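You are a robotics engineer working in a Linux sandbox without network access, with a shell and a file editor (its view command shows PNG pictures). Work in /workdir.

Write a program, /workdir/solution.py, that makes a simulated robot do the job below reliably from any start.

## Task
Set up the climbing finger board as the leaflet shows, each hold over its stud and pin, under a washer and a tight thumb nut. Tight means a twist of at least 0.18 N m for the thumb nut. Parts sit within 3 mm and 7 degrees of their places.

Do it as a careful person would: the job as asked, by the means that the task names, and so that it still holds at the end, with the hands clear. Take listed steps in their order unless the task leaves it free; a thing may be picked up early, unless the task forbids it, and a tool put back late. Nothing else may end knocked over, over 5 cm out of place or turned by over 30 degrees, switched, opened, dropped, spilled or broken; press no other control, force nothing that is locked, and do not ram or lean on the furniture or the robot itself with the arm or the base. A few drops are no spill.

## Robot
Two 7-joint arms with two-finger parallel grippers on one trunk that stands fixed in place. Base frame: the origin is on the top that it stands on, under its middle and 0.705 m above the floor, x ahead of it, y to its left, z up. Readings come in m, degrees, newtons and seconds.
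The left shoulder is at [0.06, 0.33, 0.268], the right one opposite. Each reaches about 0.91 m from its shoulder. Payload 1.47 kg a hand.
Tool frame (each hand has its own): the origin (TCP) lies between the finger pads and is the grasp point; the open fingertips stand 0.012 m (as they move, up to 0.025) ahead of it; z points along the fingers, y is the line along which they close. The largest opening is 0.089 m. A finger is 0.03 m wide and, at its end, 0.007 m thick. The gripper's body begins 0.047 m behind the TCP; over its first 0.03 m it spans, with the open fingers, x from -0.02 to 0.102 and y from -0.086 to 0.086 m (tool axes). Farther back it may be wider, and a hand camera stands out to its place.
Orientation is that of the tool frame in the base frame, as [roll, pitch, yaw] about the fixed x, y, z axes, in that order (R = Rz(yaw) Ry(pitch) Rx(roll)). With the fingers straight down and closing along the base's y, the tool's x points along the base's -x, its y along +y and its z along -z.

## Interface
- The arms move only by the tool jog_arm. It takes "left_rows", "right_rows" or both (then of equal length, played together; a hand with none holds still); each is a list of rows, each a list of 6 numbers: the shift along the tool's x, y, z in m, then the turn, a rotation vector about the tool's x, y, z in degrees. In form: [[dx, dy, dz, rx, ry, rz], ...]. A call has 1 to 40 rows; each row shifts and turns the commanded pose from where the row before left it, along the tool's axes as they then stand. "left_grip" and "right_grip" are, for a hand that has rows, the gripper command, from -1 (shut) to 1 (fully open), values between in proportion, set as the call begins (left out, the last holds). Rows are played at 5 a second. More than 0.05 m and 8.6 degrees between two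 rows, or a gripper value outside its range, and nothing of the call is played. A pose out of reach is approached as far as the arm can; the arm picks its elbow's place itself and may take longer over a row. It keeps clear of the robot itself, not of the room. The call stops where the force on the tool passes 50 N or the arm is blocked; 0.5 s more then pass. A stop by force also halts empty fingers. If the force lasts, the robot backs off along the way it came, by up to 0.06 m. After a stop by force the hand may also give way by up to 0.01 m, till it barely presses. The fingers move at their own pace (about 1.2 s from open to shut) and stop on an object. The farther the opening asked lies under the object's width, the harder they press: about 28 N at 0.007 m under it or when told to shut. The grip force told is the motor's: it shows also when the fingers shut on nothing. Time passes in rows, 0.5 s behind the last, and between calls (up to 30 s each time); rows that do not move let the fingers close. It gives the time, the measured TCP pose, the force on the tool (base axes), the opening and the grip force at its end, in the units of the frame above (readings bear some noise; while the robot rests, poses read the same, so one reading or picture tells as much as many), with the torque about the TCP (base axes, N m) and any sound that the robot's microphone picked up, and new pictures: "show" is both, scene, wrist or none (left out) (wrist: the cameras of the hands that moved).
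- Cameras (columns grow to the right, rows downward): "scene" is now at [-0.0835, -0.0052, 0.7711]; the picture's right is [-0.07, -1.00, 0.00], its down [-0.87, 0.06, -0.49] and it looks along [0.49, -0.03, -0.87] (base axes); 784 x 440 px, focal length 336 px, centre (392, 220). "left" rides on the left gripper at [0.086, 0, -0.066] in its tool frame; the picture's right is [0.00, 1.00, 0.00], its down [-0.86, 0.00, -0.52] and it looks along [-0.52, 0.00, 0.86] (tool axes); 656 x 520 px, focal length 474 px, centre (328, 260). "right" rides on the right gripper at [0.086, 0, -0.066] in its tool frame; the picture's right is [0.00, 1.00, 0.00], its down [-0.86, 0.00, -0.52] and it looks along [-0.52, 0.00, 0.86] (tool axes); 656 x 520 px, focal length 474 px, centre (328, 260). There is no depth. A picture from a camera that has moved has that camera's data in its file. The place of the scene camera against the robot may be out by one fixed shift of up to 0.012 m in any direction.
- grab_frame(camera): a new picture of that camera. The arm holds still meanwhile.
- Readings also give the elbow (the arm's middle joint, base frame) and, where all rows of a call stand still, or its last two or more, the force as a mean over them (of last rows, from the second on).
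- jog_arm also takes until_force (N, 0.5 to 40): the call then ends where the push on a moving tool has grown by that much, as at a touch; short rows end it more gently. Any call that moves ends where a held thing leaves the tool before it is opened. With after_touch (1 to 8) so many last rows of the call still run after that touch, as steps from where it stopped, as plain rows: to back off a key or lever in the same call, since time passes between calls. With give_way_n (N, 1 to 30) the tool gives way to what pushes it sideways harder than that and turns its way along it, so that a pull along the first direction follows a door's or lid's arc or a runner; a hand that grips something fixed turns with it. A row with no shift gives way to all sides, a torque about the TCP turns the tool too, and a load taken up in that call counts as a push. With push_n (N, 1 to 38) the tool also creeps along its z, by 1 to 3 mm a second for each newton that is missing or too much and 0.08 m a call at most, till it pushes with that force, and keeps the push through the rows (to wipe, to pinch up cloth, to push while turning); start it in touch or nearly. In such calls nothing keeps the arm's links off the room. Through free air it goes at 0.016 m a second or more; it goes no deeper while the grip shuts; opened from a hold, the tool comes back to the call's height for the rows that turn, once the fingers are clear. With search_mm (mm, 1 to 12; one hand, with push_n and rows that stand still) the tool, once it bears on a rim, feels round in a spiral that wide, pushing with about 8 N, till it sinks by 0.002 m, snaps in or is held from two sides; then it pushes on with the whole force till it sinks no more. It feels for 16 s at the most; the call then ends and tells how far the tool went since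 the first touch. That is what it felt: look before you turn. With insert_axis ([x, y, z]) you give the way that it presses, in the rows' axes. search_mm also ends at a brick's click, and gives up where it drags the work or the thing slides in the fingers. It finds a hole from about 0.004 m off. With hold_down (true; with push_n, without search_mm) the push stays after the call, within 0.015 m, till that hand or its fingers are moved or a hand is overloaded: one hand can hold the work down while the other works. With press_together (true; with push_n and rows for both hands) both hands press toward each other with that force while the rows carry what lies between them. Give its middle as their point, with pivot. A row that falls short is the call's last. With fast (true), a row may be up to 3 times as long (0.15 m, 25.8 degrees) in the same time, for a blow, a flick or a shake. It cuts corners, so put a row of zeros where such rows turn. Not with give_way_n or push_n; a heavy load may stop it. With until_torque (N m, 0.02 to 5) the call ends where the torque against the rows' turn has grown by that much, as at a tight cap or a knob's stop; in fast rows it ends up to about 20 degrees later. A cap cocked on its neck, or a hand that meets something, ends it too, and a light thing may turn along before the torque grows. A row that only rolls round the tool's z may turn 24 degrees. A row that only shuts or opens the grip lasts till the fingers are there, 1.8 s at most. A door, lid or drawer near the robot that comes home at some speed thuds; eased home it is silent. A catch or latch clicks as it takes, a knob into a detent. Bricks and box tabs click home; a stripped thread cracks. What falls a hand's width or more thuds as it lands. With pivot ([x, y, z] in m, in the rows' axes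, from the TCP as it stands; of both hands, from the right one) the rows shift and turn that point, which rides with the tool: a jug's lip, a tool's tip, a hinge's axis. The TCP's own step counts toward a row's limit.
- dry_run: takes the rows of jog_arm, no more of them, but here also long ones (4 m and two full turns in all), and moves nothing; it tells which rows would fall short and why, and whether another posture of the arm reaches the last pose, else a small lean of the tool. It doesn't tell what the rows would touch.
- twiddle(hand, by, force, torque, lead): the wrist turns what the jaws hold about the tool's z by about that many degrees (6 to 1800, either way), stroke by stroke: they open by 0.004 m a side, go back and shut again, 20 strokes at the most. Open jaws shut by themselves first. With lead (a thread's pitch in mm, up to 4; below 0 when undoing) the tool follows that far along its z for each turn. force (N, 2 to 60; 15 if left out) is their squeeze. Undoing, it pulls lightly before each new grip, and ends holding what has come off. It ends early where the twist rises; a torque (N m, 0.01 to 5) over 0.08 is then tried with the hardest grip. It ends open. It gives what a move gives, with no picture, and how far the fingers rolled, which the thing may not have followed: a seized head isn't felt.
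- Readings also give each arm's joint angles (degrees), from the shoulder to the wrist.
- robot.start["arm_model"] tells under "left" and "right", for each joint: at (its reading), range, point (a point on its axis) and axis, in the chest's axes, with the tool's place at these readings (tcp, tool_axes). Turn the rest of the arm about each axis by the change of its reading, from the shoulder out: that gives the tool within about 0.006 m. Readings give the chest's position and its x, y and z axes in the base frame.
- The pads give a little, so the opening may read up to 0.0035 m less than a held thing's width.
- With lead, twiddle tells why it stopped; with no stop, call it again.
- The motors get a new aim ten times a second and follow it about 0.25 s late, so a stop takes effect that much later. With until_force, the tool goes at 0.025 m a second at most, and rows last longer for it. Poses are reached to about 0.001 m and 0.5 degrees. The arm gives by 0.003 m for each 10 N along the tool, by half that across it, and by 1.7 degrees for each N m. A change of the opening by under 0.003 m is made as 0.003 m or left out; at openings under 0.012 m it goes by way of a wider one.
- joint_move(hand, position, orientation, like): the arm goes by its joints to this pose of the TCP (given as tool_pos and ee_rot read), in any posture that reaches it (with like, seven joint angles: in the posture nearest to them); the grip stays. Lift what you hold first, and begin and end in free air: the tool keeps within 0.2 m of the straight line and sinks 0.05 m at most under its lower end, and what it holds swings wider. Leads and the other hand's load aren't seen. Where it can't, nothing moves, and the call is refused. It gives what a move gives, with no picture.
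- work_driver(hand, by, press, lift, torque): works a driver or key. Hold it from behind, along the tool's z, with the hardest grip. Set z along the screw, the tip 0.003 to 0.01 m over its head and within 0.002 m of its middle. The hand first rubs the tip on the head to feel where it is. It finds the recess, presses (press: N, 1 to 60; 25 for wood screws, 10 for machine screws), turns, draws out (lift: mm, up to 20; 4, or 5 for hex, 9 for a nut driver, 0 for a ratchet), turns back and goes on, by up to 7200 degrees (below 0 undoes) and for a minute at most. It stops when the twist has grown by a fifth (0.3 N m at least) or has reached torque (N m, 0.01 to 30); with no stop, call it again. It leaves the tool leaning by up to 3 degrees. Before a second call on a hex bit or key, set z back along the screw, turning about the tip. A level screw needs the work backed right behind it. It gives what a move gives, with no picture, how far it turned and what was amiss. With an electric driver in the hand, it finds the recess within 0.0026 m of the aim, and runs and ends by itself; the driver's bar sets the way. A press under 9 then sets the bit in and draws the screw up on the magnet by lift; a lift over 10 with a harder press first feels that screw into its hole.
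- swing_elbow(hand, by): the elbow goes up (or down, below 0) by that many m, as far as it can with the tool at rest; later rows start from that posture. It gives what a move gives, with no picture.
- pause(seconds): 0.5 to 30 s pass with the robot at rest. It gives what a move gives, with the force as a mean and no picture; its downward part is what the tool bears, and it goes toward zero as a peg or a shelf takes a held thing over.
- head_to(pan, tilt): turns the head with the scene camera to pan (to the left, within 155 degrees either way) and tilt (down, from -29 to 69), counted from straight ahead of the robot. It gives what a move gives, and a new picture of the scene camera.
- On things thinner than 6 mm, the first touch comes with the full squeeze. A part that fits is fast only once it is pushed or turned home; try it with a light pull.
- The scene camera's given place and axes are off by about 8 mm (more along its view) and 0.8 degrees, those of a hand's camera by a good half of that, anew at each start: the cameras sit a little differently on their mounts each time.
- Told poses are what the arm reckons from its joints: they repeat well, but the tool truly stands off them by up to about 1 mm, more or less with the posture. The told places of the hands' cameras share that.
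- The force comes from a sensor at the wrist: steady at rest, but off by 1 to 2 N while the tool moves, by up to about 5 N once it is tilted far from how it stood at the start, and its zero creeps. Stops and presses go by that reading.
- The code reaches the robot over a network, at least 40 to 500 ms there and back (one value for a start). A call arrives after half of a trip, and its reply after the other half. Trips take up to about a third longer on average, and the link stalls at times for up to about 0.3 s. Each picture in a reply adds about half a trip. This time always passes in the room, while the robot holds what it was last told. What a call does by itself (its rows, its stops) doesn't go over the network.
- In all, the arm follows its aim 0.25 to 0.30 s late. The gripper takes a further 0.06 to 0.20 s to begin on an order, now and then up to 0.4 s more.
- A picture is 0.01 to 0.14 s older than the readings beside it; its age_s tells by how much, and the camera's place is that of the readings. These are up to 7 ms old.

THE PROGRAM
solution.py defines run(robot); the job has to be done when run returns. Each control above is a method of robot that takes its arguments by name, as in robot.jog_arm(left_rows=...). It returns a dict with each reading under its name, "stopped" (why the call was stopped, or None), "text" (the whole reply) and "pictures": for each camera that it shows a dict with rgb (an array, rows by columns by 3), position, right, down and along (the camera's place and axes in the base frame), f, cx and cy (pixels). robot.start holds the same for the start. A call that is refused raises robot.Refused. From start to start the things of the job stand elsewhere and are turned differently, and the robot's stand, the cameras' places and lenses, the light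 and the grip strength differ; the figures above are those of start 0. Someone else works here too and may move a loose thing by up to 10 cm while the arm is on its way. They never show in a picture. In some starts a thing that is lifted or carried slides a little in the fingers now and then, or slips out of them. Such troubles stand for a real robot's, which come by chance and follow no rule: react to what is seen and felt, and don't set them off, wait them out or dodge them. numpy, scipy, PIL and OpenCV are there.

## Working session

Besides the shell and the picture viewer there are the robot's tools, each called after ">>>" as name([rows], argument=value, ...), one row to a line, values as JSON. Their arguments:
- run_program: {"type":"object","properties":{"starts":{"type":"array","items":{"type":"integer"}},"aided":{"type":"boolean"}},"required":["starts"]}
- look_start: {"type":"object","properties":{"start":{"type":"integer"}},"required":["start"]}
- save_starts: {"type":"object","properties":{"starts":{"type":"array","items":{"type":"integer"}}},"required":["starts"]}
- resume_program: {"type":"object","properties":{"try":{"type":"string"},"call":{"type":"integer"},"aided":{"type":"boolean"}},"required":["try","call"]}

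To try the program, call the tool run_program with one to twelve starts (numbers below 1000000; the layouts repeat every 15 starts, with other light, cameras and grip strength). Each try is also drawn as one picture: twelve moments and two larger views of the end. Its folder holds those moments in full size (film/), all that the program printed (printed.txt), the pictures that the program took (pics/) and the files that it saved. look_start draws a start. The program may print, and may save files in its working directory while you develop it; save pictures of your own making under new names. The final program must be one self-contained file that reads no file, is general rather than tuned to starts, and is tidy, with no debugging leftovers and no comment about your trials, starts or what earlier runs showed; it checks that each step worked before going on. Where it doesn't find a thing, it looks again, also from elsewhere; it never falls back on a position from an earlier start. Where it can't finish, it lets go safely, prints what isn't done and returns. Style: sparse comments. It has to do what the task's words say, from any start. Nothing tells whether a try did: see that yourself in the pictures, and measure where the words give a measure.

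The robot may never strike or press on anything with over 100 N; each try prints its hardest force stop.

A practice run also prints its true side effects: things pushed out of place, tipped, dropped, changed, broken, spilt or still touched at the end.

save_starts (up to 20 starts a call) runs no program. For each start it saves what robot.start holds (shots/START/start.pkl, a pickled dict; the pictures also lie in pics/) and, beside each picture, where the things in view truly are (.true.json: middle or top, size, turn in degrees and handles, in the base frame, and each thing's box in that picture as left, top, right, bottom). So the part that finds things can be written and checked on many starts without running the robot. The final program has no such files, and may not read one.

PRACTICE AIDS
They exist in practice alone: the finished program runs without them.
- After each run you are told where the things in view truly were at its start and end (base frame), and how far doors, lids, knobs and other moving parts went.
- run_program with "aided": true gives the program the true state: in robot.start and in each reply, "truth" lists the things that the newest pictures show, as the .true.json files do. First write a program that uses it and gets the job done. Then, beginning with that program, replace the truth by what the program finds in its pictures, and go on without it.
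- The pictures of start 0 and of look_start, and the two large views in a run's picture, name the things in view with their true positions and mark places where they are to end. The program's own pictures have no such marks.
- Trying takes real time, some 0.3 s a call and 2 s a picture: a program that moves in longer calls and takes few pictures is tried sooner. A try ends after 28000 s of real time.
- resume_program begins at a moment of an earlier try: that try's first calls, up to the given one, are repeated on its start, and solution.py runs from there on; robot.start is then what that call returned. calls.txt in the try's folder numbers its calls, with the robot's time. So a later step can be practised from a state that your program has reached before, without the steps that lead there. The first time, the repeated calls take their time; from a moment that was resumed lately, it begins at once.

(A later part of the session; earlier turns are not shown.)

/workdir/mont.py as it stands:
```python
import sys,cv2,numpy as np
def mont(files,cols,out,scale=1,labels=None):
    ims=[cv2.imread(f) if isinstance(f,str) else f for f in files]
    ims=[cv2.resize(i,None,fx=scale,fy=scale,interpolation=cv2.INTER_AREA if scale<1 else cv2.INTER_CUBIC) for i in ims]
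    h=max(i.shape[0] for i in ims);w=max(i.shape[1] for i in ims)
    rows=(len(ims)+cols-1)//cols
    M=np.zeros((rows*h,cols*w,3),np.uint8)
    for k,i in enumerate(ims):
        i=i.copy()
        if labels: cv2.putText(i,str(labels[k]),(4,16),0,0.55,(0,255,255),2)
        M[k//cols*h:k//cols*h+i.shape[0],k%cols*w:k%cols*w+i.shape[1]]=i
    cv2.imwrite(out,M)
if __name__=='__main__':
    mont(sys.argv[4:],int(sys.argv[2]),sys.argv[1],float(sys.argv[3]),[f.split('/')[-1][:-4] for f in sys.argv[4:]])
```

```bash
cd /workdir; sed -n 2040,2508p final.py
```

```text
                stroke = way[0], way[-1]
                options.append((self.arm.best_posture(self.arm.raised(way[0]), stroke)[1] - 0.5 * len(way), stroke))
        cost, stroke = min(options, key=lambda option: option[0], default=(np.inf, None))
        return stroke if cost < np.inf else None


def righting_tilts(shape):
    """Tilts from which a part that is let go comes to stand upright, each with its cost."""
    return [(0, 0)] if shape is PEG else [(0, 0), (1, 15), (2, 25)] + [(3, 35), (4, 45)] * (shape is not NUT)


# ---------------------------------------------------------------- doing the job

PITCH = 1.25    # mm
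TIGHT = 0.27    # N m
SQUEEZE = 10 * MM
ATTEMPTS = 16
TUGS = 4    # light pulls, after which a part that is stuck is left alone


def entry_level(shape):
    """The height at which a part first meets what it goes on or into."""
    return BOARD_TOP if shape is PEG else DOWEL_TOP if shape in RUNGS.values() else STUD_TOP


def lined_up(shape, T, goal):
    """The goal; for a round part that is at T, with the spin that it has."""
    return pose(swing(T[:3, 2], goal[:3, 2]) @ T[:3, :3], goal[:3, 3]) if shape.round else goal


def sits_at(shape, T, goal):
    """Whether a part at T is at the goal; a nut may be anywhere on its thread."""
    off = inv(goal) @ T
    turned = angle_between(off[:3, 2], UP) if shape.round else turn_between(off, np.eye(4))
    if shape.reversible:
        turned = min(turned, 180 - turned)
    x, y, z = apply(off, shape.middle) - shape.middle
    return turned < 6 and np.hypot(x, y) < 2.7 * MM and -2.5 * MM < z < 2.5 * MM + NUT_START * (shape is NUT)


def fit_near(shape, goal, views):
    """The best fit at or near the goal. A rung that is off along its length still has its long edges in place."""
    rung = shape in RUNGS.values()
    guesses = [goal @ flat_pose(along * MM, 0, 0, spin)
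               for along in ((0, -8, 8) if rung else (0,)) for spin in ((0, 10, 20) if shape is NUT else (0,))]
    tilt = 0.5 if rung else 3
    return best_fit(shape, guesses, views, doubts=(2, 2, 2, tilt, tilt, 10), reaches=(8, 5, 3, 2))


def seen_at(shape, goal, views):
    """The part's pose, if the pictures show such a part at the goal."""
    found = fit_near(shape, goal, views)
    near = np.abs(apply(found.pose, shape.middle) - apply(goal, shape.middle))[2] < 2.5 * MM
    return found.pose if found.score > 0.5 and near and sits_at(shape, found.pose, goal) else None


class Job(Bench):
    def __init__(self, robot):
        super().__init__(robot)
        self.done = {}    # the part of each finished step

    def on_board(self, part):
        return self.room.on_board(part.middle)

    def plan_with(self, parts, make):
        """The best plan that make(planner, limit) gives for one of the parts, with the nearer arm if it can."""
        nearest = self.nearest_arm(parts[0].middle)
        for arm in (nearest, nearest.other):
            arm.other.park()
            best = None
            for stretch, good_enough in ((False, 4), (True, 7.5)):
                for part in parts:
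                    if not best or best.cost > good_enough:
                        best = make(Planner(self.room, arm, part, stretch), best.cost if best else np.inf) or best
            if best:
                return best
        return None

    def plan_aside(self, parts, away_from=None):
        """A plan that sets one of the parts down upright or, as a step toward that, on its side."""
        def make(planner, limit):
            on_side = (25 if planner.part.moved else 5, 90)
            return planner.aside(righting_tilts(planner.part.shape) + [on_side], away_from, limit)

        return self.plan_with(parts, make)

    def choose(self, shape, target):
        """The next move toward the target: straight there, by way of a better grasp, or to clear the way."""
        others = [part for kind in STOCK if kind is not shape for part in self.loose(kind)]
        for stray in filter(self.on_board, others):
            plan = self.plan_aside([stray], apply(self.room.board, target[:3, 3]))
            if plan:
                return plan
        reach = lambda part: np.linalg.norm(self.nearest_arm(part.middle).kin.shoulder[:2] - part.middle[:2])
        parts = sorted(self.loose(shape),
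                       key=lambda part: reach(part) - 0.3 * abs(part.pose[2, 2]) + 0.1 * len(part.failures))
        for group in filter(None, (list(filter(self.on_board, parts)), parts)):
            plan = self.plan_with(group, lambda planner, limit: planner.direct(target, limit))
            if plan and not plan.part.moved:
                planner = Planner(self.room, plan.arm, plan.part)
                plan = planner.aside(righting_tilts(shape), limit=plan.cost - 2.5) or plan
            plan = plan or self.plan_aside(group)
            if plan:
                return plan
        crowding = [(other.solid.gap(part.middle) - 0.6 * other.middle[2], other, part)
                    for part in parts for other in others + parts if other is not part and part.studied]
        for gap, other, part in sorted(crowding, key=lambda entry: entry[0]):
            plan = gap < 0.07 and self.plan_aside([other], part.middle)
            if plan:
                return plan
        return None

    def dislodge(self, part):
        """Pushes a part that lies between the board and the mat or tray out into the open."""
        arm = self.nearest_arm(part.middle)
        self.take_turn(arm)
        stroke = Planner(self.room, arm, part).shove()
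        if stroke:
            arm.go(arm.raised(stroke[0]), stroke)
            arm.set_opening(0)
            arm.must_jog(stroke[0], step=0.004, until_force=5)
            arm.jog(stroke[1], step=0.005, until_force=5)
            part.move(shifted(part.pose, arm.tcp[:3, 3] - stroke[0][:3, 3]))
            arm.rise()

    def look_past_pegs(self, arm):
        """A picture without the places where a peg in the board could be taken for the one that is handled."""
        view = arm.look()
        for part in self.room.parts:
            if part.placed and part.shape is PEG:
                view.cover(PEG.bodies, part.pose)
        return view

    def track(self, part, views):
        """Refines the part's pose from close by, and checks that the last picture still shows it there."""
        shape = part.shape
        found = refit(shape, part.pose, views, (3, 3, 0.6, 6, 6, 8), (12, 8, 5, 3, 2))
        last = fit(shape, found.pose, views[-1:], (0.5, 0.5, 0.5, 2, 2, 2), reaches=(3, 2))
        moved = np.linalg.norm(apply(found.pose, shape.middle) - part.middle)
        if last.score < 0.33 or moved > (5 if found.convincing else 2.5) * MM:
            raise Trouble(f"the {shape.name} is not where it was")
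        part.move(lined_up(shape, part.pose, found.pose) if shape in (WASHER, PEG) else found.pose)

    def pick(self, plan):
        arm, part = plan.arm, plan.part
        self.take_turn(arm)
        planned, middle = part.pose @ plan.tool, part.middle
        arm.go(arm.raised(planned), [planned])
        hemmed_in, views = arm.elbow_gap(planned) < 0.02, []

        def aim():
            """Close to the leaflet the tool is only shifted, as a slight turn can throw the elbow about."""
            views.append(arm.look())
            self.track(part, views)
            return shifted(planned, part.middle - middle) if hemmed_in else part.pose @ plan.tool

        T = aim()
        top = apply(part.pose, part.shape.points)[:, 2].max()
        near = shifted(T, approach(T) * (top + 6 * MM - fingertips(T, plan.width)[:, 2].min()))
        arm.must_jog(near, step=0.005, opening=plan.opening, until_force=6)
        T, unloaded = aim(), arm.force
        way = approach(T) * distance(T, near)
        arm.must_jog(shifted(T, way), T, step=0.003, until_force=6)
        arm.set_opening(plan.width - SQUEEZE)
        if not -5 * MM < arm.opening - plan.width < 3 * MM:
            arm.set_opening(plan.opening)
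            raise Trouble(f"the fingers missed the {part.shape.name}")
        gripped = arm.tcp
        if self.room.in_hole(part.shape, part.pose):
            way = part.pose[:3, 2] * 0.025
        arm.load, arm.grip = part, pose(p=(inv(gripped) @ T)[:3, 3] * (1, 0, 1)) @ inv(plan.tool)
        for _ in range(3):
            if arm.jog(shifted(gripped, way), step=0.003, until_force=6) or unloaded[2] - arm.force[2] > 3:
                break
        if unloaded[2] - arm.force[2] > 3 or distance(arm.tcp, gripped) < 5 * MM:
            arm.jog(gripped, step=0.003)
            self.let_go(arm, plan.opening)
            part.tugs += 1
            raise (Trouble if part.tugs < TUGS else Lost)(f"the {part.shape.name} does not come free")
        arm.rise()

    def sight_load(self, arm, view):
        """Sees how the part sits in the fingers, where it may have slid, most likely downward."""
        shape, up, across = arm.load.shape, approach(arm.tcp), arm.tcp[:3, 1]
        axes, spin = np.c_[np.cross(across, up), across, up], 1 if shape.round else 4
        held, back = arm.tcp @ arm.grip @ pose(p=shape.middle), pose(p=-shape.middle)
        slides = [nudged(held, np.r_[axes @ (x, 0, z) * MM, across * np.radians(tilt)]) @ back
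                  for x, z in ((0, 0), (0, -3), (0, -7), (-5, 0), (5, 0)) for tilt in (-12, 0, 12)]
        fits = [fit(shape, held @ back, [view], (1, 0.4, 0.5, 1, 3, spin), axes)]
        fits += [fit(shape, T, [view], (0.5, 0.4, 2, 1.5, 8, spin), axes) for T in slides]

        def belief(found):
            x, _, z = (apply(found.pose, shape.middle) - held[:3, 3]) @ axes / MM
            return found.merit - 0.05 * abs(x) - max(0.04 * z, -0.012 * z) - 0.003 * turn_between(found.pose, held)

        found = max(fits, key=lambda f: belief(f) + 0.03 * (f is fits[0]))
        if found.convincing or found is fits[0] and found.score > 0.4:
            arm.grip = inv(arm.tcp) @ found.pose
        arm.load.move(arm.tcp @ arm.grip)

    def tool_for(self, arm, goal, above=0.0):
        return shifted(lined_up(arm.load.shape, arm.tcp @ arm.grip, goal), UP * above) @ inv(arm.grip)

    def bring(self, plan, above):
        """Carries the part to about that height over its goal."""
        arm, T = plan.arm, plan.goal @ plan.tool
        arm.go(arm.raised(T, arm.load, arm.grip), [T])
        if not arm.jog(shifted(T, UP * above), step=0.005, until_force=4):
            arm.must_jog(shifted(arm.tcp, UP * 0.006))

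    def let_go(self, arm, opening):
        part, arm.load = arm.load, None
        part.move(arm.tcp @ arm.grip)
        part.doubted = True
        arm.set_opening(opening)
        arm.must_jog(shifted(arm.tcp, approach(arm.tcp) * 0.03), step=0.006)

    def set_aside(self, plan):
        arm = plan.arm
        self.bring(plan, 0.012)
        self.sight_load(arm, arm.look())
        arm.jog(self.tool_for(arm, plan.goal, 0.012), until_force=4)
        arm.jog(self.tool_for(arm, plan.goal, -2 * MM), step=0.0012, until_force=3)
        plan.part.moved = True
        self.let_go(arm, plan.release)

    def feel_way(self, arm, free_force, free_torque):
        """Leans lightly on what the part has met and yields to the push of the chamfers. Returns whether it sank."""
        shape, top, square = arm.load.shape, arm.tcp[2, 3], 0
        firm = 2 if shape is WASHER else 3.5
        for _ in range(14):
            push, lever = arm.force - free_force, apply(arm.tcp @ arm.grip, shape.middle) - arm.tcp[:3, 3]
            sideways = np.linalg.norm(push[:2])
            twist = 0 if shape.round else (arm.torque - free_torque - np.cross(lever, push))[2]
            if top - arm.tcp[2, 3] > 2.5 * MM and push[2] < firm:
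                return True
            square += push[2] > firm and sideways < 0.2 * push[2] and abs(twist) < 0.02
            if square > 2:
                break
            shift = np.r_[push[:2] * min(0.5, 0.8 / (sideways + 0.01)), np.clip(0.5 * (push[2] - 1.5 * firm), -0.8, 1)]
            spin = np.radians(np.clip(8 * twist, -0.7, 0.7)) * UP
            arm.play([nudged(arm.tcp, np.r_[shift * MM - np.cross(spin, lever), spin])], rest=3)
        return False

    def press_home(self, arm, level):
        """Pushes the part straight down to the level, feeling its way in where it catches."""
        washer = arm.load.shape is WASHER
        arm.play([], rest=3)
        free, left = (arm.force, arm.torque), lambda: (arm.tcp @ arm.grip)[2, 3] - level
        for _ in range(4):
            arm.jog(shifted(arm.tcp, -UP * (left() + 2 * MM * (not washer))), step=0.0016,
                    until_force=2.5 if washer else 5)
            if left() < 2 * MM or not self.feel_way(arm, *free):
                break
        return left() < 3.2 * MM

    def mount(self, plan):
        arm, shape, room = plan.arm, plan.part.shape, self.room
        place = inv(room.board) @ plan.goal
        above = entry_level(shape) - apply(place, shape.points)[:, 2].min() + 4 * MM
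        self.bring(plan, above)
        for ahead, aside in ((0, 0), (2.2, 0), (-2.2, 0), (0, 0), (0, 2.2), (0, -2.2), (4.2, 0), (-4.2, 0)):
            view = self.look_past_pegs(arm)
            self.sight_load(arm, view)
            self.follow_board([view])
            across = unit(arm.tcp[:3, 1] * (1, 1, 0))
            goal = shifted(room.board @ place, (np.cross(across, UP) * ahead + across * aside) * MM)
            if self.board_doubted:
                raise Trouble("the finger board is not where it was")
            if min(room.hand_gaps(self.tool_for(arm, room.board @ place), (arm.opening,), arm.load)) < -1.5 * MM:
                raise Trouble(f"the {shape.name} has slid too far in the fingers")
            for _ in range(2):
                if distance(arm.tcp, self.tool_for(arm, goal, above)) > 0.5 * MM:
                    arm.play([self.tool_for(arm, goal, above)], step=0.002, rest=1, until_force=6)
            start = arm.tcp
            if self.press_home(arm, goal[2, 3]) and (shape is not WASHER or self.still_level(arm)):
                return self.let_go(arm, plan.release)
            arm.must_jog(shifted(arm.tcp, UP * (start[2, 3] - arm.tcp[2, 3])), step=0.004)
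        raise Trouble(f"the {shape.name} does not go home")

    def still_level(self, arm):
        """A washer that met the stud with its face has been tipped in the fingers."""
        found = fit(WASHER, arm.tcp @ arm.grip, [arm.look()], (1, 1, 1, 3, 3, 1), reaches=(6, 4, 2.5, 2))
        return found.score > 0.5

    def confirm(self, arm, shape, target):
        """The part's pose if the hand's camera shows it at its place on the board while the hand rises."""
        views = [self.look_past_pegs(arm)]
        arm.rise()
        views.append(self.look_past_pegs(arm))
        self.follow_board(views)
        return seen_at(shape, self.room.board @ target, views)

    def straddle(self, nut, target):
        """Sets open fingers beside two flats of a nut, with the arm free to turn it; returns that arm.

        The elbow wanders while the wrist turns, so the arm that stands farther from the leaflet comes first.
        """
        def way(arm, pinch):
            T = nut.pose @ pinch.tool(0, 0, pinch.depths[0])
            then = [T @ pose(turn(2, roll)) for roll in (0, 60, 120, 180, 210)]
            return arm.best_posture(arm.raised(T), then)[1], then

        for arm in sorted(self.arms, key=lambda arm: -self.room.leaflet_gap(arm.kin.shoulder)):
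            arm.other.park()
            arm.rise()
            cost, then = min((way(arm, pinch) for pinch in pinches(NUT)[:12]), key=lambda option: option[0])
            if cost < np.inf:
                arm.go(arm.raised(then[0]), then)
                height = nut.pose[2, 3] - (self.room.board @ target)[2, 3]
                self.follow_board([arm.look()])
                off = (self.room.board @ target)[:3, 3] + UP * min(height, NUT_START) - nut.pose[:3, 3]
                nut.move(shifted(nut.pose, off))
                arm.must_jog(shifted(then[0], off), step=0.005, opening=0.044, until_force=6)
                return arm
        raise Trouble("no arm can turn the thumb nut")

    def twist(self, arm, by):
        """Turns the nut between the fingers; returns how far, and whether it stopped at the full torque."""
        rolled = arm.call("twiddle", hand=arm.hand, by=by, lead=PITCH, torque=TIGHT)["fingers rolled"] or 0
        return rolled, "torque asked for" in (arm.stopped or "")

    def screw(self, nut, target):
        """Turns a nut down its stud; returns whether it is tight on its washer."""
        arm = self.straddle(nut, target)
        seat = self.room.board @ target
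        grip, turned, tight = inv(arm.tcp) @ nut.pose, 0.0, False
        needed = (nut.pose[2, 3] - seat[2, 3]) / MM / PITCH * 360
        while not tight and turned < needed + 1200:
            rolled, stalled = self.twist(arm, 600)
            turned += max(rolled, 30)
            if stalled:
                rolled, stalled = self.twist(arm, 120)
                turned, tight = turned + rolled, stalled and rolled < 60
            nut.move(lined_up(NUT, arm.tcp @ grip, shifted(seat, UP * max(needed - turned, 0) / 360 * PITCH * MM)))
            if not tight and arm.gaps(arm.q[None], True)[0] < 0.012:
                break
        jammed = tight and turned < needed - 800
        if jammed:
            arm.call("twiddle", hand=arm.hand, by=-max(turned, 90), lead=-PITCH, force=40)
            arm.set_opening(0.044)
        arm.must_jog(shifted(arm.tcp, UP * 0.03), step=0.006)
        seen, again = self.confirm(arm, NUT, target) is not None, nut.tightened
        nut.tightened = tight and not jammed
        return nut.tightened and (seen or again)

    def recover(self):
        """Empties the hands and takes them out from among the parts."""
        for arm in self.arms:
            for _ in range(3):
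                try:
                    arm.rise()
                    plan = arm.load and Planner(self.room, arm, arm.load).unload()
                    if plan:
                        self.set_aside(plan)
                    if not arm.load:
                        break
                except Trouble as trouble:
                    continue
            if arm.load:
                arm.jog(shifted(arm.tcp, -UP * arm.tcp[2, 3]), step=0.004, until_force=4)
                self.let_go(arm, arm.opening + 8 * MM)

    def fetch(self, shape, target):
        """Makes one move toward the target; returns the part if it is then seen there."""
        plan = self.choose(shape, target)
        if not plan:
            for part in self.loose(shape):
                part.doubted = True
                if part.studied:
                    self.dislodge(part)
                part.studied = True
            raise Trouble(f"no grasp reaches the {shape.name}")
        arm, part, grasp = plan.arm, plan.part, plan.part.pose @ plan.tool
        try:
            self.pick(plan)
            if not plan.mounts:
                return self.set_aside(plan)
            self.mount(plan)
        except Trouble:
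            part.doubted = True
            part.failures.append(grasp)
            raise
        T = self.confirm(arm, shape, shifted(target, UP * NUT_START * (shape is NUT)))
        if T is None:
            return None
        part.move(T)
        return part

    def attempt(self, shape, target):
        """Returns the part once it is at the target for good."""
        self.find_doubted()
        self.seek(shape)
        there = [part for part in self.loose(shape) if sits_at(shape, part.pose, self.room.board @ target)]
        part = there[0] if there else self.fetch(shape, target)
        if not part:
            return None
        if shape is NUT:
            part.move(lined_up(NUT, part.pose, flat_pose(*part.pose[:3, 3])))
            part.doubted = True
            if not self.screw(part, target):
                return None
        part.move(lined_up(shape, flat_pose(0, 0, 0, heading(part.pose[:, 0])), self.room.board @ target))
        part.placed, part.doubted = True, False
        return part

    def persist(self, action, attempts):
        """The action's first result, or None; the hands are cleared after each attempt that goes wrong."""
        for left in reversed(range(attempts)):
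            try:
                result = action()
            except Trouble as trouble:
                if isinstance(trouble, Lost) or not left:
                    raise
                self.recover()
                continue
            if result:
                return result
        return None

    def do_step(self, k):
        shape, target = self.steps[k]
        part = self.persist(lambda: self.attempt(shape, target), ATTEMPTS)
        if not part:
            raise Lost(f"the {shape.name} could not be put in place")
        self.done[k] = part

    def inspect(self):
        """Looks the board over, and reopens the step of each rung or peg that is not seen at its place."""
        views = self.persist(self.survey_board, 3)
        for k, part in list(self.done.items()):
            if (part.shape is PEG or part.shape in RUNGS.values()) and seen_at(part.shape, part.pose, views) is None:
                part.move(fit_near(part.shape, part.pose, views).pose)
                part.placed, part.doubted = False, True
                del self.done[k]

    def build(self):
        for k in range(len(self.steps)):
            if k not in self.done:
                self.do_step(k)

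    def work(self):
        self.persist(self.survey, 3)
        self.build()
        self.inspect()
        self.build()

    def withdraw(self):
        self.recover()
        for arm in self.arms:
            arm.park()

    def undone(self):
        if not self.steps:
            return "the whole set-up"
        left = [shape.name for k, (shape, _) in enumerate(self.steps) if k not in self.done]
        return ", ".join(left) or "the last check"


def run(robot):
    job = Job(robot)
    try:
        job.work()
    except Exception as trouble:
        print(f"Stopped: {trouble}. Not done: {job.undone()}.")
    try:
        job.withdraw()
    except Trouble as trouble:
        print(f"The arms are not parked: {trouble}.")
```

```bash
cd /workdir; (timeout 500 python m115b.py 045_start128 > o1.txt 2>&1 &  timeout 500 python m115b.py 045_start137 > o2.txt 2>&1 ; wait); echo 128; cut -c1-150 o1.txt | head -70; echo 137; cut -c1-150 o2.txt | head -90; head -5 runs/045_start137/calls.txt | cut -c1-200
```

```text
128
152 152 ['r', 'r', 'r', 'r', 'r', 'r', 'r', 'r', 'r', 'r', 'r', 'r', 'r', 'r', 'r', 'r', 'l', 'l', 'l', 'l', 'l', 'l', 'l', 'l', 'l', 'l', 'l', 'l', '
p[415.77  93.16   0.02] rpy[-0.02  0.01 44.85] 0.9164795230939093 0.9928243658150724 p[-4.33  1.64  0.16] rpy[-0.24 -0.25  0.03]
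p[416.6   92.63   0.23] rpy[-0.03 -0.   44.89] 0.9000629934272242 0.988102259082962 p[2.   1.35 3.57] rpy[ 0.06 -0.24 -0.35]
30 | call | 103 | 124_right.png | dark [ 6.4 -0.3] sc 0.27 h 0.04 seen 1.00 | pale [-3.5  2.6] sc 0.09 h 0.25 seen 0.78
31 | call | 108 | 129_right.png | dark [-0.8  0.5] sc 0.86 h 0.80 seen 1.00 | pale [-3.5  2.4] sc 0.09 h 0.28 seen 0.80
32 | call | 110 | 132_right.png | dark [-1.   0.4] sc 0.86 h 0.89 seen 1.00 | pale [-3.2  2. ] sc 0.12 h 0.36 seen 0.91
35 | call | 127 | 151_right.png | dark [-0.8 -0.1] sc 0.79 h 0.90 seen 0.62 | pale [8.5 0.4] sc 0.23 h 0.24 seen 1.00
36 | call | 134 | 159_right.png | dark [-0.8  0.4] sc 0.84 h 0.87 seen 0.72 | pale [-0.6  1.1] sc 0.78 h 0.99 seen 1.00
37 | call | 136 | 161_right.png | dark [-0.6  0.3] sc 0.90 h 0.92 seen 0.81 | pale [-0.4  0.9] sc 0.83 h 0.99 seen 1.00
40 | call | 151 | 178_right.png | dark [-0.3  0.3] sc 0.79 h 0.96 seen 0.25 | pale [-0.6  0.8] sc 0.91 h 0.99 seen 0.47
41 | call | 158 | 186_right.png | - | pale [-0.7  0.7] sc 0.72 h 0.98 seen 0.42
42 | call | 160 | 188_right.png | dark [-0.7  0.5] sc 0.98 h 0.99 seen 0.44 | pale [-0.7  1.1] sc 0.91 h 0.99 seen 0.54
45 | call | 180 | 210_right.png | dark [-0.6  0.7] sc 0.90 h 0.77 seen 0.33 | pale [-0.5  1.3] sc 0.79 h 0.99 seen 0.32
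46 | call | 186 | 217_right.png | dark [-0.8  0.7] sc 0.84 h 0.81 seen 0.30 | pale [-0.7  1.1] sc 0.88 h 0.99 seen 0.30
47 | call | 188 | 219_right.png | dark [-0.5  0.9] sc 0.76 h 0.83 seen 0.26 | pale [-0.5  1.3] sc 0.90 h 0.99 seen 0.27
50 | call | 201 | 234_right.png | - | pale [-0.3  0.7] sc 0.90 h 0.99 seen 0.45
51 | call | 207 | 240_right.png | - | pale [-0.3  0.6] sc 0.86 h 0.99 seen 0.40
52 | call | 209 | 242_right.png | - | pale [-0.1  0.7] sc 0.91 h 0.99 seen 0.52
55 | call | 223 | 258_right.png | - | pale [-0.3  1.8] sc 0.70 h 0.70 seen 0.11
57 | call | 232 | 267_right.png | - | pale [-0.4  1.6] sc 0.85 h 0.98 seen 0.22
60 | call | 254 | 291_left.png | dark [-0.3 -0.7] sc 0.94 h 0.99 seen 0.42 | pale [-0.1 -0.5] sc 0.84 h 0.99 seen 0.41
61 | call | 258 | 295_left.png | dark [-0.  -0.1] sc 0.79 h 0.56 seen 0.27 | pale [-0.  -0.3] sc 0.60 h 0.93 seen 0.23
62 | call | 261 | 298_left.png | dark [-0.2 -0.6] sc 0.93 h 0.89 seen 0.46 | pale [-0.1 -0.5] sc 0.87 h 0.99 seen 0.44
63 | call | 263 | 300_left.png | dark [-0.4 -1. ] sc 0.89 h 0.86 seen 0.49 | pale [-0.2 -0.7] sc 0.91 h 0.99 seen 0.47
66 | call | 296 | 335_left.png | - | pale [ 0.6 -0.2] sc 0.87 h 0.94 seen 0.92
67 | call | 301 | 340_left.png | - | pale [0.1 0.1] sc 0.84 h 0.93 seen 0.69
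68 | call | 304 | 343_left.png | - | pale [ 0.6 -0.3] sc 0.85 h 0.98 seen 0.96
69 | call | 306 | 345_left.png | - | pale [0.7 0. ] sc 0.82 h 0.98 seen 1.00
72 | call | 334 | 375_left.png | - | pale [ 0.  -0.2] sc 0.99 h 1.00 seen 0.34
73 | call | 344 | 385_left.png | - | pale [-0.1 -0.6] sc 0.98 h 1.00 seen 0.28
74 | call | 347 | 388_left.png | - | pale [-0.5 -0.8] sc 0.91 h 0.99 seen 0.46
75 | call | 349 | 390_left.png | - | pale [-0.2 -0.7] sc 0.91 h 0.99 seen 0.53
84 | call | 403 | 447_left.png | dark [-0.6 -0.7] sc 0.86 h 0.98 seen 0.44 | pale [-0.5 -0.5] sc 0.88 h 0.99 seen 0.42
85 | call | 415 | 459_left.png | dark [ 8.3 -0.1] sc 0.97 h 1.00 seen 0.45 | pale [ 0.2 -0.2] sc 0.89 h 0.99 seen 0.48
86 | call | 416 | 460_left.png | dark [ 8.3 -0.1] sc 0.97 h 0.97 seen 0.45 | pale [ 0.2 -0.2] sc 0.89 h 0.99 seen 0.48
87 | call | 420 | 464_right.png | dark [8.2 0.8] sc 0.86 h 0.99 seen 0.93 | -
88 | call | 428 | 476_right.png | dark [8.  0.5] sc 0.76 h 0.70 seen 0.27 | -
89 | call | 430 | 478_right.png | dark [8.1 0.5] sc 0.75 h 0.65 seen 0.28 | -
92 | call | 444 | 492_left.png | dark [ 8.6 -0. ] sc 0.53 h 0.86 seen 0.62 | -
93 | call | 451 | 499_left.png | dark [8.4 0.5] sc 0.80 h 0.96 seen 0.91 | -
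94 | call | 453 | 501_left.png | dark [8.4 0.7] sc 0.80 h 0.95 seen 0.92 | -
95 | call | 457 | 506_right.png | dark [8.3 2. ] sc 0.81 h 0.99 seen 1.00 | -
96 | call | 465 | 516_right.png | dark [8.2 1.8] sc 0.89 h 0.97 seen 0.47 | pale [-0.   1.8] sc 0.78 h 0.99 seen 0.43
97 | call | 467 | 519_right.png | dark [8.2 1.9] sc 0.89 h 0.93 seen 0.49 | pale [-0.   1.9] sc 0.79 h 0.99 seen 0.45
104 | call | 508 | 563_right.png | - | pale [-0.1  2.4] sc 0.88 h 0.99 seen 0.56
105 | call | 510 | 565_right.png | dark [8.8 3. ] sc 1.00 h 1.00 seen 0.18 | pale [-0.3  2.3] sc 0.93 h 0.99 seen 0.76
111 | call | 541 | 597_right.png | - | pale [-0.   3.6] sc 0.79 h 0.98 seen 0.52
112 | call | 549 | 607_right.png | dark [8.2 3.4] sc 0.89 h 0.99 seen 0.39 | pale [0.1 3.5] sc 0.91 h 0.99 seen 0.43
113 | call | 551 | 609_right.png | dark [8.1 3.9] sc 0.87 h 0.99 seen 0.41 | pale [-0.   3.8] sc 0.96 h 1.00 seen 0.45
116 | call | 566 | 624_left.png | - | pale [0.5 2. ] sc 0.54 h 0.36 seen 0.93
117 | call | 573 | 631_left.png | - | pale [0.4 2.2] sc 0.75 h 0.82 seen 0.91
118 | call | 575 | 633_left.png | - | pale [0.3 1.9] sc 0.92 h 0.87 seen 0.89
121 | call | 589 | 648_left.png | - | pale [-8.  0.] sc 0.00 h 0.00 seen 0.25
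122 | call | 596 | 655_left.png | - | pale [-8.  0.] sc 0.00 h 0.00 seen 0.26
123 | call | 598 | 657_left.png | - | pale [-11.8   2.9] sc 0.11 h 0.21 seen 0.41
127 | call | 631 | 690_left.png | - | pale [1.  2.4] sc 0.51 h 0.88 seen 0.30
128 | call | 633 | 692_left.png | - | pale [0.2 2.4] sc 0.59 h 0.97 seen 0.44
129 | call | 636 | 695_left.png | dark [8.5 2.1] sc 0.83 h 0.76 seen 1.00 | pale [0.2 2. ] sc 1.00 h 1.00 seen 1.00
130 | call | 638 | 697_left.png | dark [8.  1.4] sc 0.64 h 0.75 seen 1.00 | pale [-0.1  2.2] sc 0.94 h 1.00 seen 1.00
131 | call | 640 | 699_left.png | dark [7.7 1.8] sc 0.92 h 0.87 seen 1.00 | pale [-0.5  1.9] sc 0.88 h 0.99 seen 1.00
132 | call | 642 | 701_left.png | dark [8.  1.3] sc 0.87 h 0.88 seen 1.00 | pale [0.1 1.8] sc 0.93 h 1.00 seen 1.00
133 | call | 644 | 703_left.png | dark [8.3 2.3] sc 0.99 h 0.99 seen 1.00 | pale [0.  2.3] sc 0.96 h 1.00 seen 1.00
134 | call | 646 | 705_left.png | dark [8.4 1.8] sc 0.92 h 0.94 seen 1.00 | pale [0.3 1.8] sc 0.94 h 0.98 seen 0.93
135 | call | 648 | 708_left.png | dark [8.4 2.1] sc 0.89 h 0.86 seen 1.00 | pale [0.3 2.3] sc 0.85 h 0.99 seen 0.85
136 | call | 650 | 710_left.png | dark [8.3 2.2] sc 0.91 h 0.90 seen 1.00 | pale [0.2 2.5] sc 0.81 h 0.99 seen 0.70
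137 | call | 662 | 722_left.png | dark [8.4 1.5] sc 0.78 h 0.71 seen 1.00 | pale [0.2 2.4] sc 0.93 h 1.00 seen 0.97
138 | call | 664 | 724_left.png | dark [8.6 2.3] sc 0.94 h 0.94 seen 1.00 | pale [0.5 2.4] sc 0.92 h 1.00 seen 1.00
139 | call | 666 | 726_left.png | dark [8.1 2.1] sc 0.92 h 0.90 seen 1.00 | pale [0.  2.2] sc 0.94 h 1.00 seen 0.94
140 | call | 669 | 729_left.png | dark [7.9 2.2] sc 0.89 h 0.86 seen 1.00 | pale [-0.4  2.4] sc 0.93 h 1.00 seen 0.92
141 | call | 671 | 731_left.png | dark [8.  2.2] sc 0.90 h 0.91 seen 1.00 | pale [-0.3  2.4] sc 0.88 h 0.99 seen 0.82
137
158 158 ['r', 'r', 'r', 'r', 'r', 'r', 'r', 'r', 'r', 'r', 'r', 'r', 'r', 'r', 'r', 'r', 'l', 'l', 'l', 'l', 'l', 'l', 'l', 'l', 'l', 'l', 'l', 'l', '
p[416.09  92.59  -0.19] rpy[-0.05 -0.02 45.12] 0.8780174305579032 0.9681646678556614 p[4.11 0.45 0.26] rpy[-0.13  0.2   0.31]
p[416.84  92.8   -0.06] rpy[-0.05  0.04 44.73] 0.8941945446624162 0.9824370212724278 p[ 0.69 -1.79 -3.4 ] rpy[-0.35 -0.35  0.16]
30 | call | 104 | 123_right.png | dark [8.2 0.8] sc 0.29 h 0.15 seen 1.00 | pale [-3.2  2.8] sc 0.11 h 0.35 seen 0.67
31 | call | 111 | 131_right.png | dark [-0.8  0.2] sc 0.79 h 0.78 seen 1.00 | pale [-2.3  2.3] sc 0.10 h 0.32 seen 0.72
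32 | call | 113 | 134_right.png | dark [-1.3  0. ] sc 0.81 h 0.79 seen 1.00 | pale [-2.6  2. ] sc 0.11 h 0.35 seen 0.84
35 | call | 130 | 153_right.png | dark [-1.8 -0.4] sc 0.67 h 0.75 seen 0.70 | pale [ 5.9 -0. ] sc 0.30 h 0.20 seen 1.00
36 | call | 143 | 168_right.png | dark [-1.4 -0.3] sc 0.65 h 0.76 seen 0.75 | pale [-0.9  0.2] sc 0.76 h 0.71 seen 1.00
37 | call | 145 | 170_right.png | dark [-1.1 -0.2] sc 0.66 h 0.80 seen 0.81 | pale [-0.6  0.5] sc 0.87 h 0.94 seen 1.00
40 | call | 159 | 185_right.png | dark [-0.9  1.1] sc 0.72 h 0.98 seen 0.42 | pale [-0.5  1.4] sc 0.76 h 0.98 seen 0.53
41 | call | 165 | 192_right.png | dark [-0.7  0.9] sc 0.75 h 0.94 seen 0.32 | pale [-0.4  1.1] sc 0.65 h 0.98 seen 0.49
42 | call | 167 | 194_right.png | dark [-0.8  0.4] sc 0.85 h 0.79 seen 0.49 | pale [-0.3  0.4] sc 0.72 h 0.98 seen 0.60
45 | call | 185 | 215_right.png | dark [-1.  -0.1] sc 0.79 h 0.88 seen 0.25 | pale [-0.5  0.4] sc 0.60 h 0.88 seen 0.25
46 | call | 191 | 222_right.png | dark [-1.2  0.1] sc 0.73 h 0.66 seen 0.27 | pale [-0.6  0.6] sc 0.72 h 0.98 seen 0.27
47 | call | 193 | 224_right.png | dark [-1.4 -0.2] sc 0.81 h 0.82 seen 0.23 | pale [-0.9  0.5] sc 0.74 h 0.96 seen 0.22
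50 | call | 205 | 237_right.png | - | pale [-0.6  0.9] sc 0.83 h 0.99 seen 0.50
51 | call | 212 | 245_right.png | - | pale [-0.9  1.1] sc 0.78 h 0.99 seen 0.45
52 | call | 214 | 247_right.png | - | pale [-0.8  0.7] sc 0.82 h 0.90 seen 0.58
57 | call | 235 | 270_right.png | - | pale [-0.3  0.6] sc 0.66 h 0.95 seen 0.19
60 | call | 266 | 302_left.png | dark [0.8 0.5] sc 0.89 h 0.98 seen 0.42 | pale [1.  0.1] sc 0.89 h 0.97 seen 0.40
61 | call | 276 | 313_left.png | dark [1.2 0.7] sc 0.82 h 0.96 seen 0.24 | pale [ 1.3 -0.1] sc 0.73 h 0.99 seen 0.39
62 | call | 279 | 316_left.png | dark [ 0.7 -0. ] sc 0.90 h 0.94 seen 0.46 | pale [ 0.9 -0.4] sc 0.90 h 0.83 seen 0.36
63 | call | 281 | 318_left.png | dark [0.8 0.4] sc 0.94 h 0.92 seen 0.50 | pale [ 1.1 -0.1] sc 0.86 h 0.98 seen 0.34
66 | call | 311 | 350_left.png | - | pale [0.7 0.6] sc 0.86 h 0.99 seen 0.94
67 | call | 321 | 360_left.png | - | pale [0.1 0.9] sc 0.86 h 0.98 seen 0.70
68 | call | 324 | 363_left.png | - | pale [0.  0.6] sc 0.84 h 0.98 seen 0.99
69 | call | 326 | 365_left.png | - | pale [0.7 0.6] sc 0.83 h 0.99 seen 1.00
72 | call | 357 | 398_left.png | - | pale [0.9 1.2] sc 0.97 h 1.00 seen 0.39
73 | call | 369 | 410_left.png | - | pale [1.6 0.2] sc 0.93 h 0.99 seen 0.34
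74 | call | 372 | 413_left.png | - | pale [-6.9  0.5] sc 0.92 h 0.99 seen 0.50
75 | call | 374 | 415_left.png | - | pale [-6.9  0.7] sc 0.90 h 0.99 seen 0.57
82 | call | 415 | 458_left.png | - | pale [ 6.2 -1.1] sc 0.07 h 0.12 seen 0.61
84 | call | 425 | 468_left.png | dark [ 0.7 -0.1] sc 0.88 h 0.89 seen 0.44 | pale [-7.2 -0.5] sc 0.84 h 0.60 seen 0.44
85 | call | 437 | 481_left.png | dark [1.2 0.3] sc 0.93 h 0.97 seen 0.49 | pale [-7.  -0.3] sc 0.88 h 0.87 seen 0.42
86 | call | 439 | 483_left.png | dark [0.6 0.5] sc 0.90 h 0.87 seen 0.50 | pale [-7.6  0.2] sc 0.86 h 0.75 seen 0.43
87 | call | 443 | 487_right.png | dark [-1.1  1.2] sc 0.85 h 0.82 seen 0.50 | pale [-8.6  1.3] sc 0.68 h 0.98 seen 0.58
88 | call | 451 | 499_right.png | dark [-1.   0.2] sc 0.76 h 0.95 seen 0.43 | pale [-8.7  0.3] sc 0.80 h 0.86 seen 0.47
89 | call | 453 | 501_right.png | dark [-1.2  0.2] sc 0.78 h 0.95 seen 0.45 | pale [-8.8  0.4] sc 0.82 h 0.97 seen 0.48
92 | call | 476 | 524_left.png | dark [-0.9  0.9] sc 0.50 h 0.93 seen 0.61 | -
93 | call | 488 | 537_left.png | dark [-0.8  0.8] sc 0.79 h 0.90 seen 0.93 | -
94 | call | 489 | 538_left.png | dark [-0.9  0.9] sc 0.79 h 0.89 seen 0.93 | -
95 | call | 493 | 542_right.png | dark [-0.3  1.3] sc 0.89 h 0.99 seen 0.50 | pale [-8.   1.2] sc 0.75 h 0.98 seen 0.67
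96 | call | 501 | 552_right.png | dark [-0.3  0.1] sc 0.96 h 0.99 seen 0.87 | pale [-8.2  0.4] sc 0.78 h 0.98 seen 0.55
97 | call | 503 | 554_right.png | dark [-0.6  0.6] sc 0.94 h 0.97 seen 0.87 | pale [-8.4  0.8] sc 0.79 h 0.98 seen 0.57
104 | call | 556 | 611_right.png | - | pale [-10.8   1.4] sc 0.85 h 0.78 seen 0.53
105 | call | 558 | 613_right.png | dark [-3.4  0.3] sc 0.97 h 0.95 seen 0.28 | pale [-11.1   1.3] sc 0.81 h 0.79 seen 0.58
108 | call | 592 | 648_left.png | - | pale [-8.3  2.5] sc 0.69 h 0.97 seen 0.96
114 | call | 620 | 676_right.png | - | pale [-11.    1.5] sc 0.66 h 0.66 seen 0.13
115 | call | 627 | 683_right.png | - | pale [-10.5   1.3] sc 0.78 h 0.96 seen 0.25
116 | call | 628 | 684_right.png | - | pale [-10.3   1.2] sc 0.77 h 0.93 seen 0.26
117 | call | 631 | 687_right.png | - | pale [-10.   2.] sc 0.31 h 0.31 seen 0.13
118 | call | 639 | 697_right.png | - | pale [-9.   1.5] sc 0.69 h 0.96 seen 0.38
119 | call | 641 | 699_right.png | dark [-1.5  1.3] sc 0.97 h 0.99 seen 0.17 | pale [-9.1  1.5] sc 0.75 h 0.97 seen 0.39
122 | call | 656 | 714_left.png | - | pale [-8.4  1.7] sc 0.79 h 0.77 seen 1.00
123 | call | 662 | 721_left.png | - | pale [-8.   1.2] sc 0.85 h 0.86 seen 1.00
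124 | call | 664 | 723_left.png | - | pale [-8.7  1.5] sc 0.79 h 0.74 seen 1.00
135 | call | 714 | 774_left.png | dark [-1.5  1.4] sc 0.90 h 0.86 seen 1.00 | pale [-10.3   1.1] sc 0.98 h 1.00 seen 1.00
136 | call | 716 | 776_left.png | dark [-0.7  0.9] sc 0.70 h 0.94 seen 1.00 | pale [-9.5  0.8] sc 0.87 h 0.99 seen 1.00
137 | call | 718 | 778_left.png | dark [-1.4  1. ] sc 0.92 h 0.91 seen 1.00 | pale [-9.9  0.9] sc 0.74 h 0.98 seen 1.00
138 | call | 720 | 781_left.png | dark [-0.5  1.9] sc 0.80 h 0.76 seen 1.00 | pale [-9.   1.7] sc 0.95 h 0.99 seen 1.00
139 | call | 722 | 783_left.png | dark [-0.5  1.1] sc 0.82 h 0.90 seen 1.00 | pale [-9.3  0.8] sc 0.91 h 0.99 seen 1.00
140 | call | 724 | 785_left.png | dark [-1.   0.8] sc 0.94 h 0.91 seen 1.00 | pale [-9.5  0.9] sc 0.86 h 0.99 seen 1.00
141 | call | 726 | 787_left.png | dark [-0.3  1.7] sc 0.70 h 0.67 seen 0.92 | pale [-9.3  1.3] sc 0.81 h 0.86 seen 1.00
142 | call | 728 | 789_left.png | dark [-1.2  1.8] sc 0.62 h 0.62 seen 0.82 | pale [-9.4  1.2] sc 0.64 h 0.55 seen 1.00
143 | call | 740 | 801_left.png | dark [-1.1  1.2] sc 0.77 h 0.79 seen 1.00 | pale [-10.1   0.6] sc 0.87 h 0.87 seen 1.00
144 | call | 742 | 803_left.png | dark [-0.7  1.7] sc 0.79 h 0.88 seen 1.00 | pale [-9.7  1.3] sc 0.89 h 0.99 seen 1.00
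145 | call | 744 | 805_left.png | dark [-0.7  2. ] sc 0.90 h 0.91 seen 1.00 | pale [-9.1  1.8] sc 0.95 h 1.00 seen 1.00
146 | call | 747 | 808_left.png | dark [0.7 2.6] sc 0.72 h 0.80 seen 0.86 | pale [-7.9  2.3] sc 0.86 h 0.95 seen 1.00
147 | call | 749 | 810_left.png | dark [0.2 2.5] sc 0.57 h 0.58 seen 0.65 | pale [-8.5  2.5] sc 0.60 h 0.57 seen 1.00
148 | call | 761 | 822_left.png | dark [-0.2  3.5] sc 0.78 h 0.77 seen 1.00 | pale [-8.9  3.2] sc 0.91 h 0.92 seen 1.00
149 | call | 763 | 824_left.png | dark [0.2 3.8] sc 0.74 h 0.78 seen 1.00 | pale [-8.9  3.7] sc 0.89 h 0.99 seen 1.00
150 | call | 765 | 826_left.png | dark [-0.4  3.1] sc 0.94 h 0.91 seen 1.00 | pale [-9.   3.3] sc 0.84 h 0.99 seen 1.00
151 | call | 767 | 828_left.png | dark [-0.2  2.1] sc 0.77 h 0.85 seen 0.82 | pale [-9.2  2.1] sc 0.85 h 0.90 seen 1.00
152 | call | 769 | 830_left.png | dark [1.5 1.6] sc 0.19 h 0.23 seen 0.61 | pale [-7.5  3.3] sc 0.58 h 0.60 seen 1.00
153 | call | 781 | 842_left.png | dark [-0.3  4.2] sc 0.82 h 0.85 seen 1.00 | pale [-9.1  4.1] sc 0.91 h 0.95 seen 1.00
154 | call | 783 | 844_left.png | dark [0.6 0.9] sc 0.43 h 0.18 seen 1.00 | pale [-8.6  0.5] sc 0.41 h 0.15 seen 1.00
155 | call | 785 | 846_left.png | dark [-0.8  4.3] sc 0.94 h 0.91 seen 1.00 | pale [-9.7  4.6] sc 0.83 h 0.96 seen 1.00
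156 | call | 787 | 848_left.png | dark [ 1.6 -2.4] sc 0.21 h 0.11 seen 0.45 | pale [-8.7  1.8] sc 0.17 h 0.17 seen 1.00
157 | call | 789 | 850_left.png | dark [0.4 0.6] sc 0.22 h 0.13 seen 0.45 | pale [-8.7  1.8] sc 0.12 h 0.14 seen 0.89
1 1.8 s jog_arm
2 2.8 s jog_arm
3 5.1 s jog_arm
4 6.8 s joint_move
5 6.8 s grab_frame
```

```bash
cd /workdir; sed -n 398,420p runs/045_start128/calls.txt | tr '\n' ';'; echo; sed -n 353,376p runs/045_start137/calls.txt | tr '\n' ';'; echo; python - <<'E'
import cv2,numpy as np
a=[cv2.imread(f'runs/045_start128/pics/{n}.png') for n in('447_left','459_left','460_left')]
b=[cv2.imread(f'runs/045_start137/pics/{n}.png') for n in('398_left','410_left','413_left')]
cv2.imwrite('v/jam.png',np.vstack([np.hstack(a),np.hstack(b)]))
E
cat m107.py m90.py | head -60; ls runs | grep -E "start(90|107|115)$"
```

```text
398 614.4 s jog_arm;399 616.7 s joint_move;400 618.1 s joint_move;401 619.5 s joint_move;402 622.0 s jog_arm;403 622.2 s grab_frame;404 623.9 s jog_arm;405 625.1 s jog_arm;406 626.4 s jog_arm;407 628.4 s jog_arm;408 629.9 s jog_arm;409 631.4 s jog_arm;410 633.0 s jog_arm;411 634.5 s jog_arm;412 635.8 s jog_arm;413 637.1 s jog_arm;414 639.1 s jog_arm;415 639.3 s grab_frame;416 639.6 s grab_frame;417 643.4 s jog_arm;418 645.7 s joint_move;419 647.5 s joint_move;420 647.7 s grab_frame;
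353 515.7 s joint_move;354 517.7 s joint_move;355 518.9 s joint_move;356 521.5 s jog_arm;357 521.6 s grab_frame;358 523.0 s jog_arm;359 524.0 s jog_arm;360 525.2 s jog_arm;361 527.2 s jog_arm;362 528.6 s jog_arm;363 530.0 s jog_arm;364 531.4 s jog_arm;365 533.0 s jog_arm;366 534.4 s jog_arm;367 535.8 s jog_arm;368 536.8 s jog_arm;369 536.9 s grab_frame;370 537.9 s jog_arm;371 539.7 s jog_arm;372 539.8 s grab_frame;373 540.6 s jog_arm;374 540.7 s grab_frame;375 543.7 s jog_arm;376 544.8 s joint_move;
exec(open('dv.py').read())
run=sys.argv[1];ims=[];lab=[]
for i in range(int(sys.argv[2]),int(sys.argv[3])):
    v=rp(run,i);B=v.p['board']
    if not v.sees(apply(B,(0,0.026,0.04)),5) and not v.sees(apply(B,(0.04,0.026,0.04)),5) and not v.sees(apply(B,(-0.04,0.026,0.04)),5): continue
    im,ok=v.flattened(B@pose(p=(0,0,0.04)),np.array([-0.07,0.0]),np.array([0.07,0.1]),0.0006)
    im=np.ascontiguousarray(np.nan_to_num(im)[::-1,:,::-1].astype(np.uint8));im[~ok[::-1]]//=3
    for x in (-0.046,0.046): cv2.line(im,(int((x+0.07)/0.0006),0),(int((x+0.07)/0.0006),300),(0,255,0))
    ims.append(im);lab.append(i)
mont(ims,6,'v/a.png',1,lab)
import json,glob,cv2,numpy as np,sys
from mont import mont
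run=sys.argv[1];lo,hi=int(sys.argv[2]),int(sys.argv[3]);ims=[];lab=[]
c=np.array([.36,.145,.046]);ax=np.array([1,1,0])/2**.5;ay=np.array([-1,1,0])/2**.5
for f in sorted(glob.glob(f'runs/{run}/pics/*_*.png')):
    n=int(f.split('/')[-1][:3])
    if not lo<=n<=hi or 'scene' in f: continue
    j=json.load(open(f[:-4]+'.json'))
    if not ims and n==lo: print(j)
    g=lambda *k:np.array(next(j[x] for x in k if x in j))
    p,r,d,a=g('position'),g('right'),g('down'),g('along','looks_along')
    u,v=np.meshgrid(np.arange(-.09,.09,.00075),np.arange(.035,-.075,-.00075))
    P=c+u[...,None]*ax+v[...,None]*ay-p-(v<-.022)[...,None]*np.array([0,0,.006])
    z=P@a;x=(j['cx']+j['f']*(P@r)/z).astype(np.float32);y=(j['cy']+j['f']*(P@d)/z).astype(np.float32)
    if ((x>0)&(x<656)&(y>0)&(y<440)&(z>0)).mean()<.22: continue
    ims.append(cv2.remap(cv2.imread(f),x,y,cv2.INTER_LINEAR));lab.append(n)
mont(ims[:48],5,"v/a.png",1.25,lab)
print(lab)
034_start90
035_start90
036_start90
037_start107
040_start115
041_start115
042_start115
043_start115
044_start115
```

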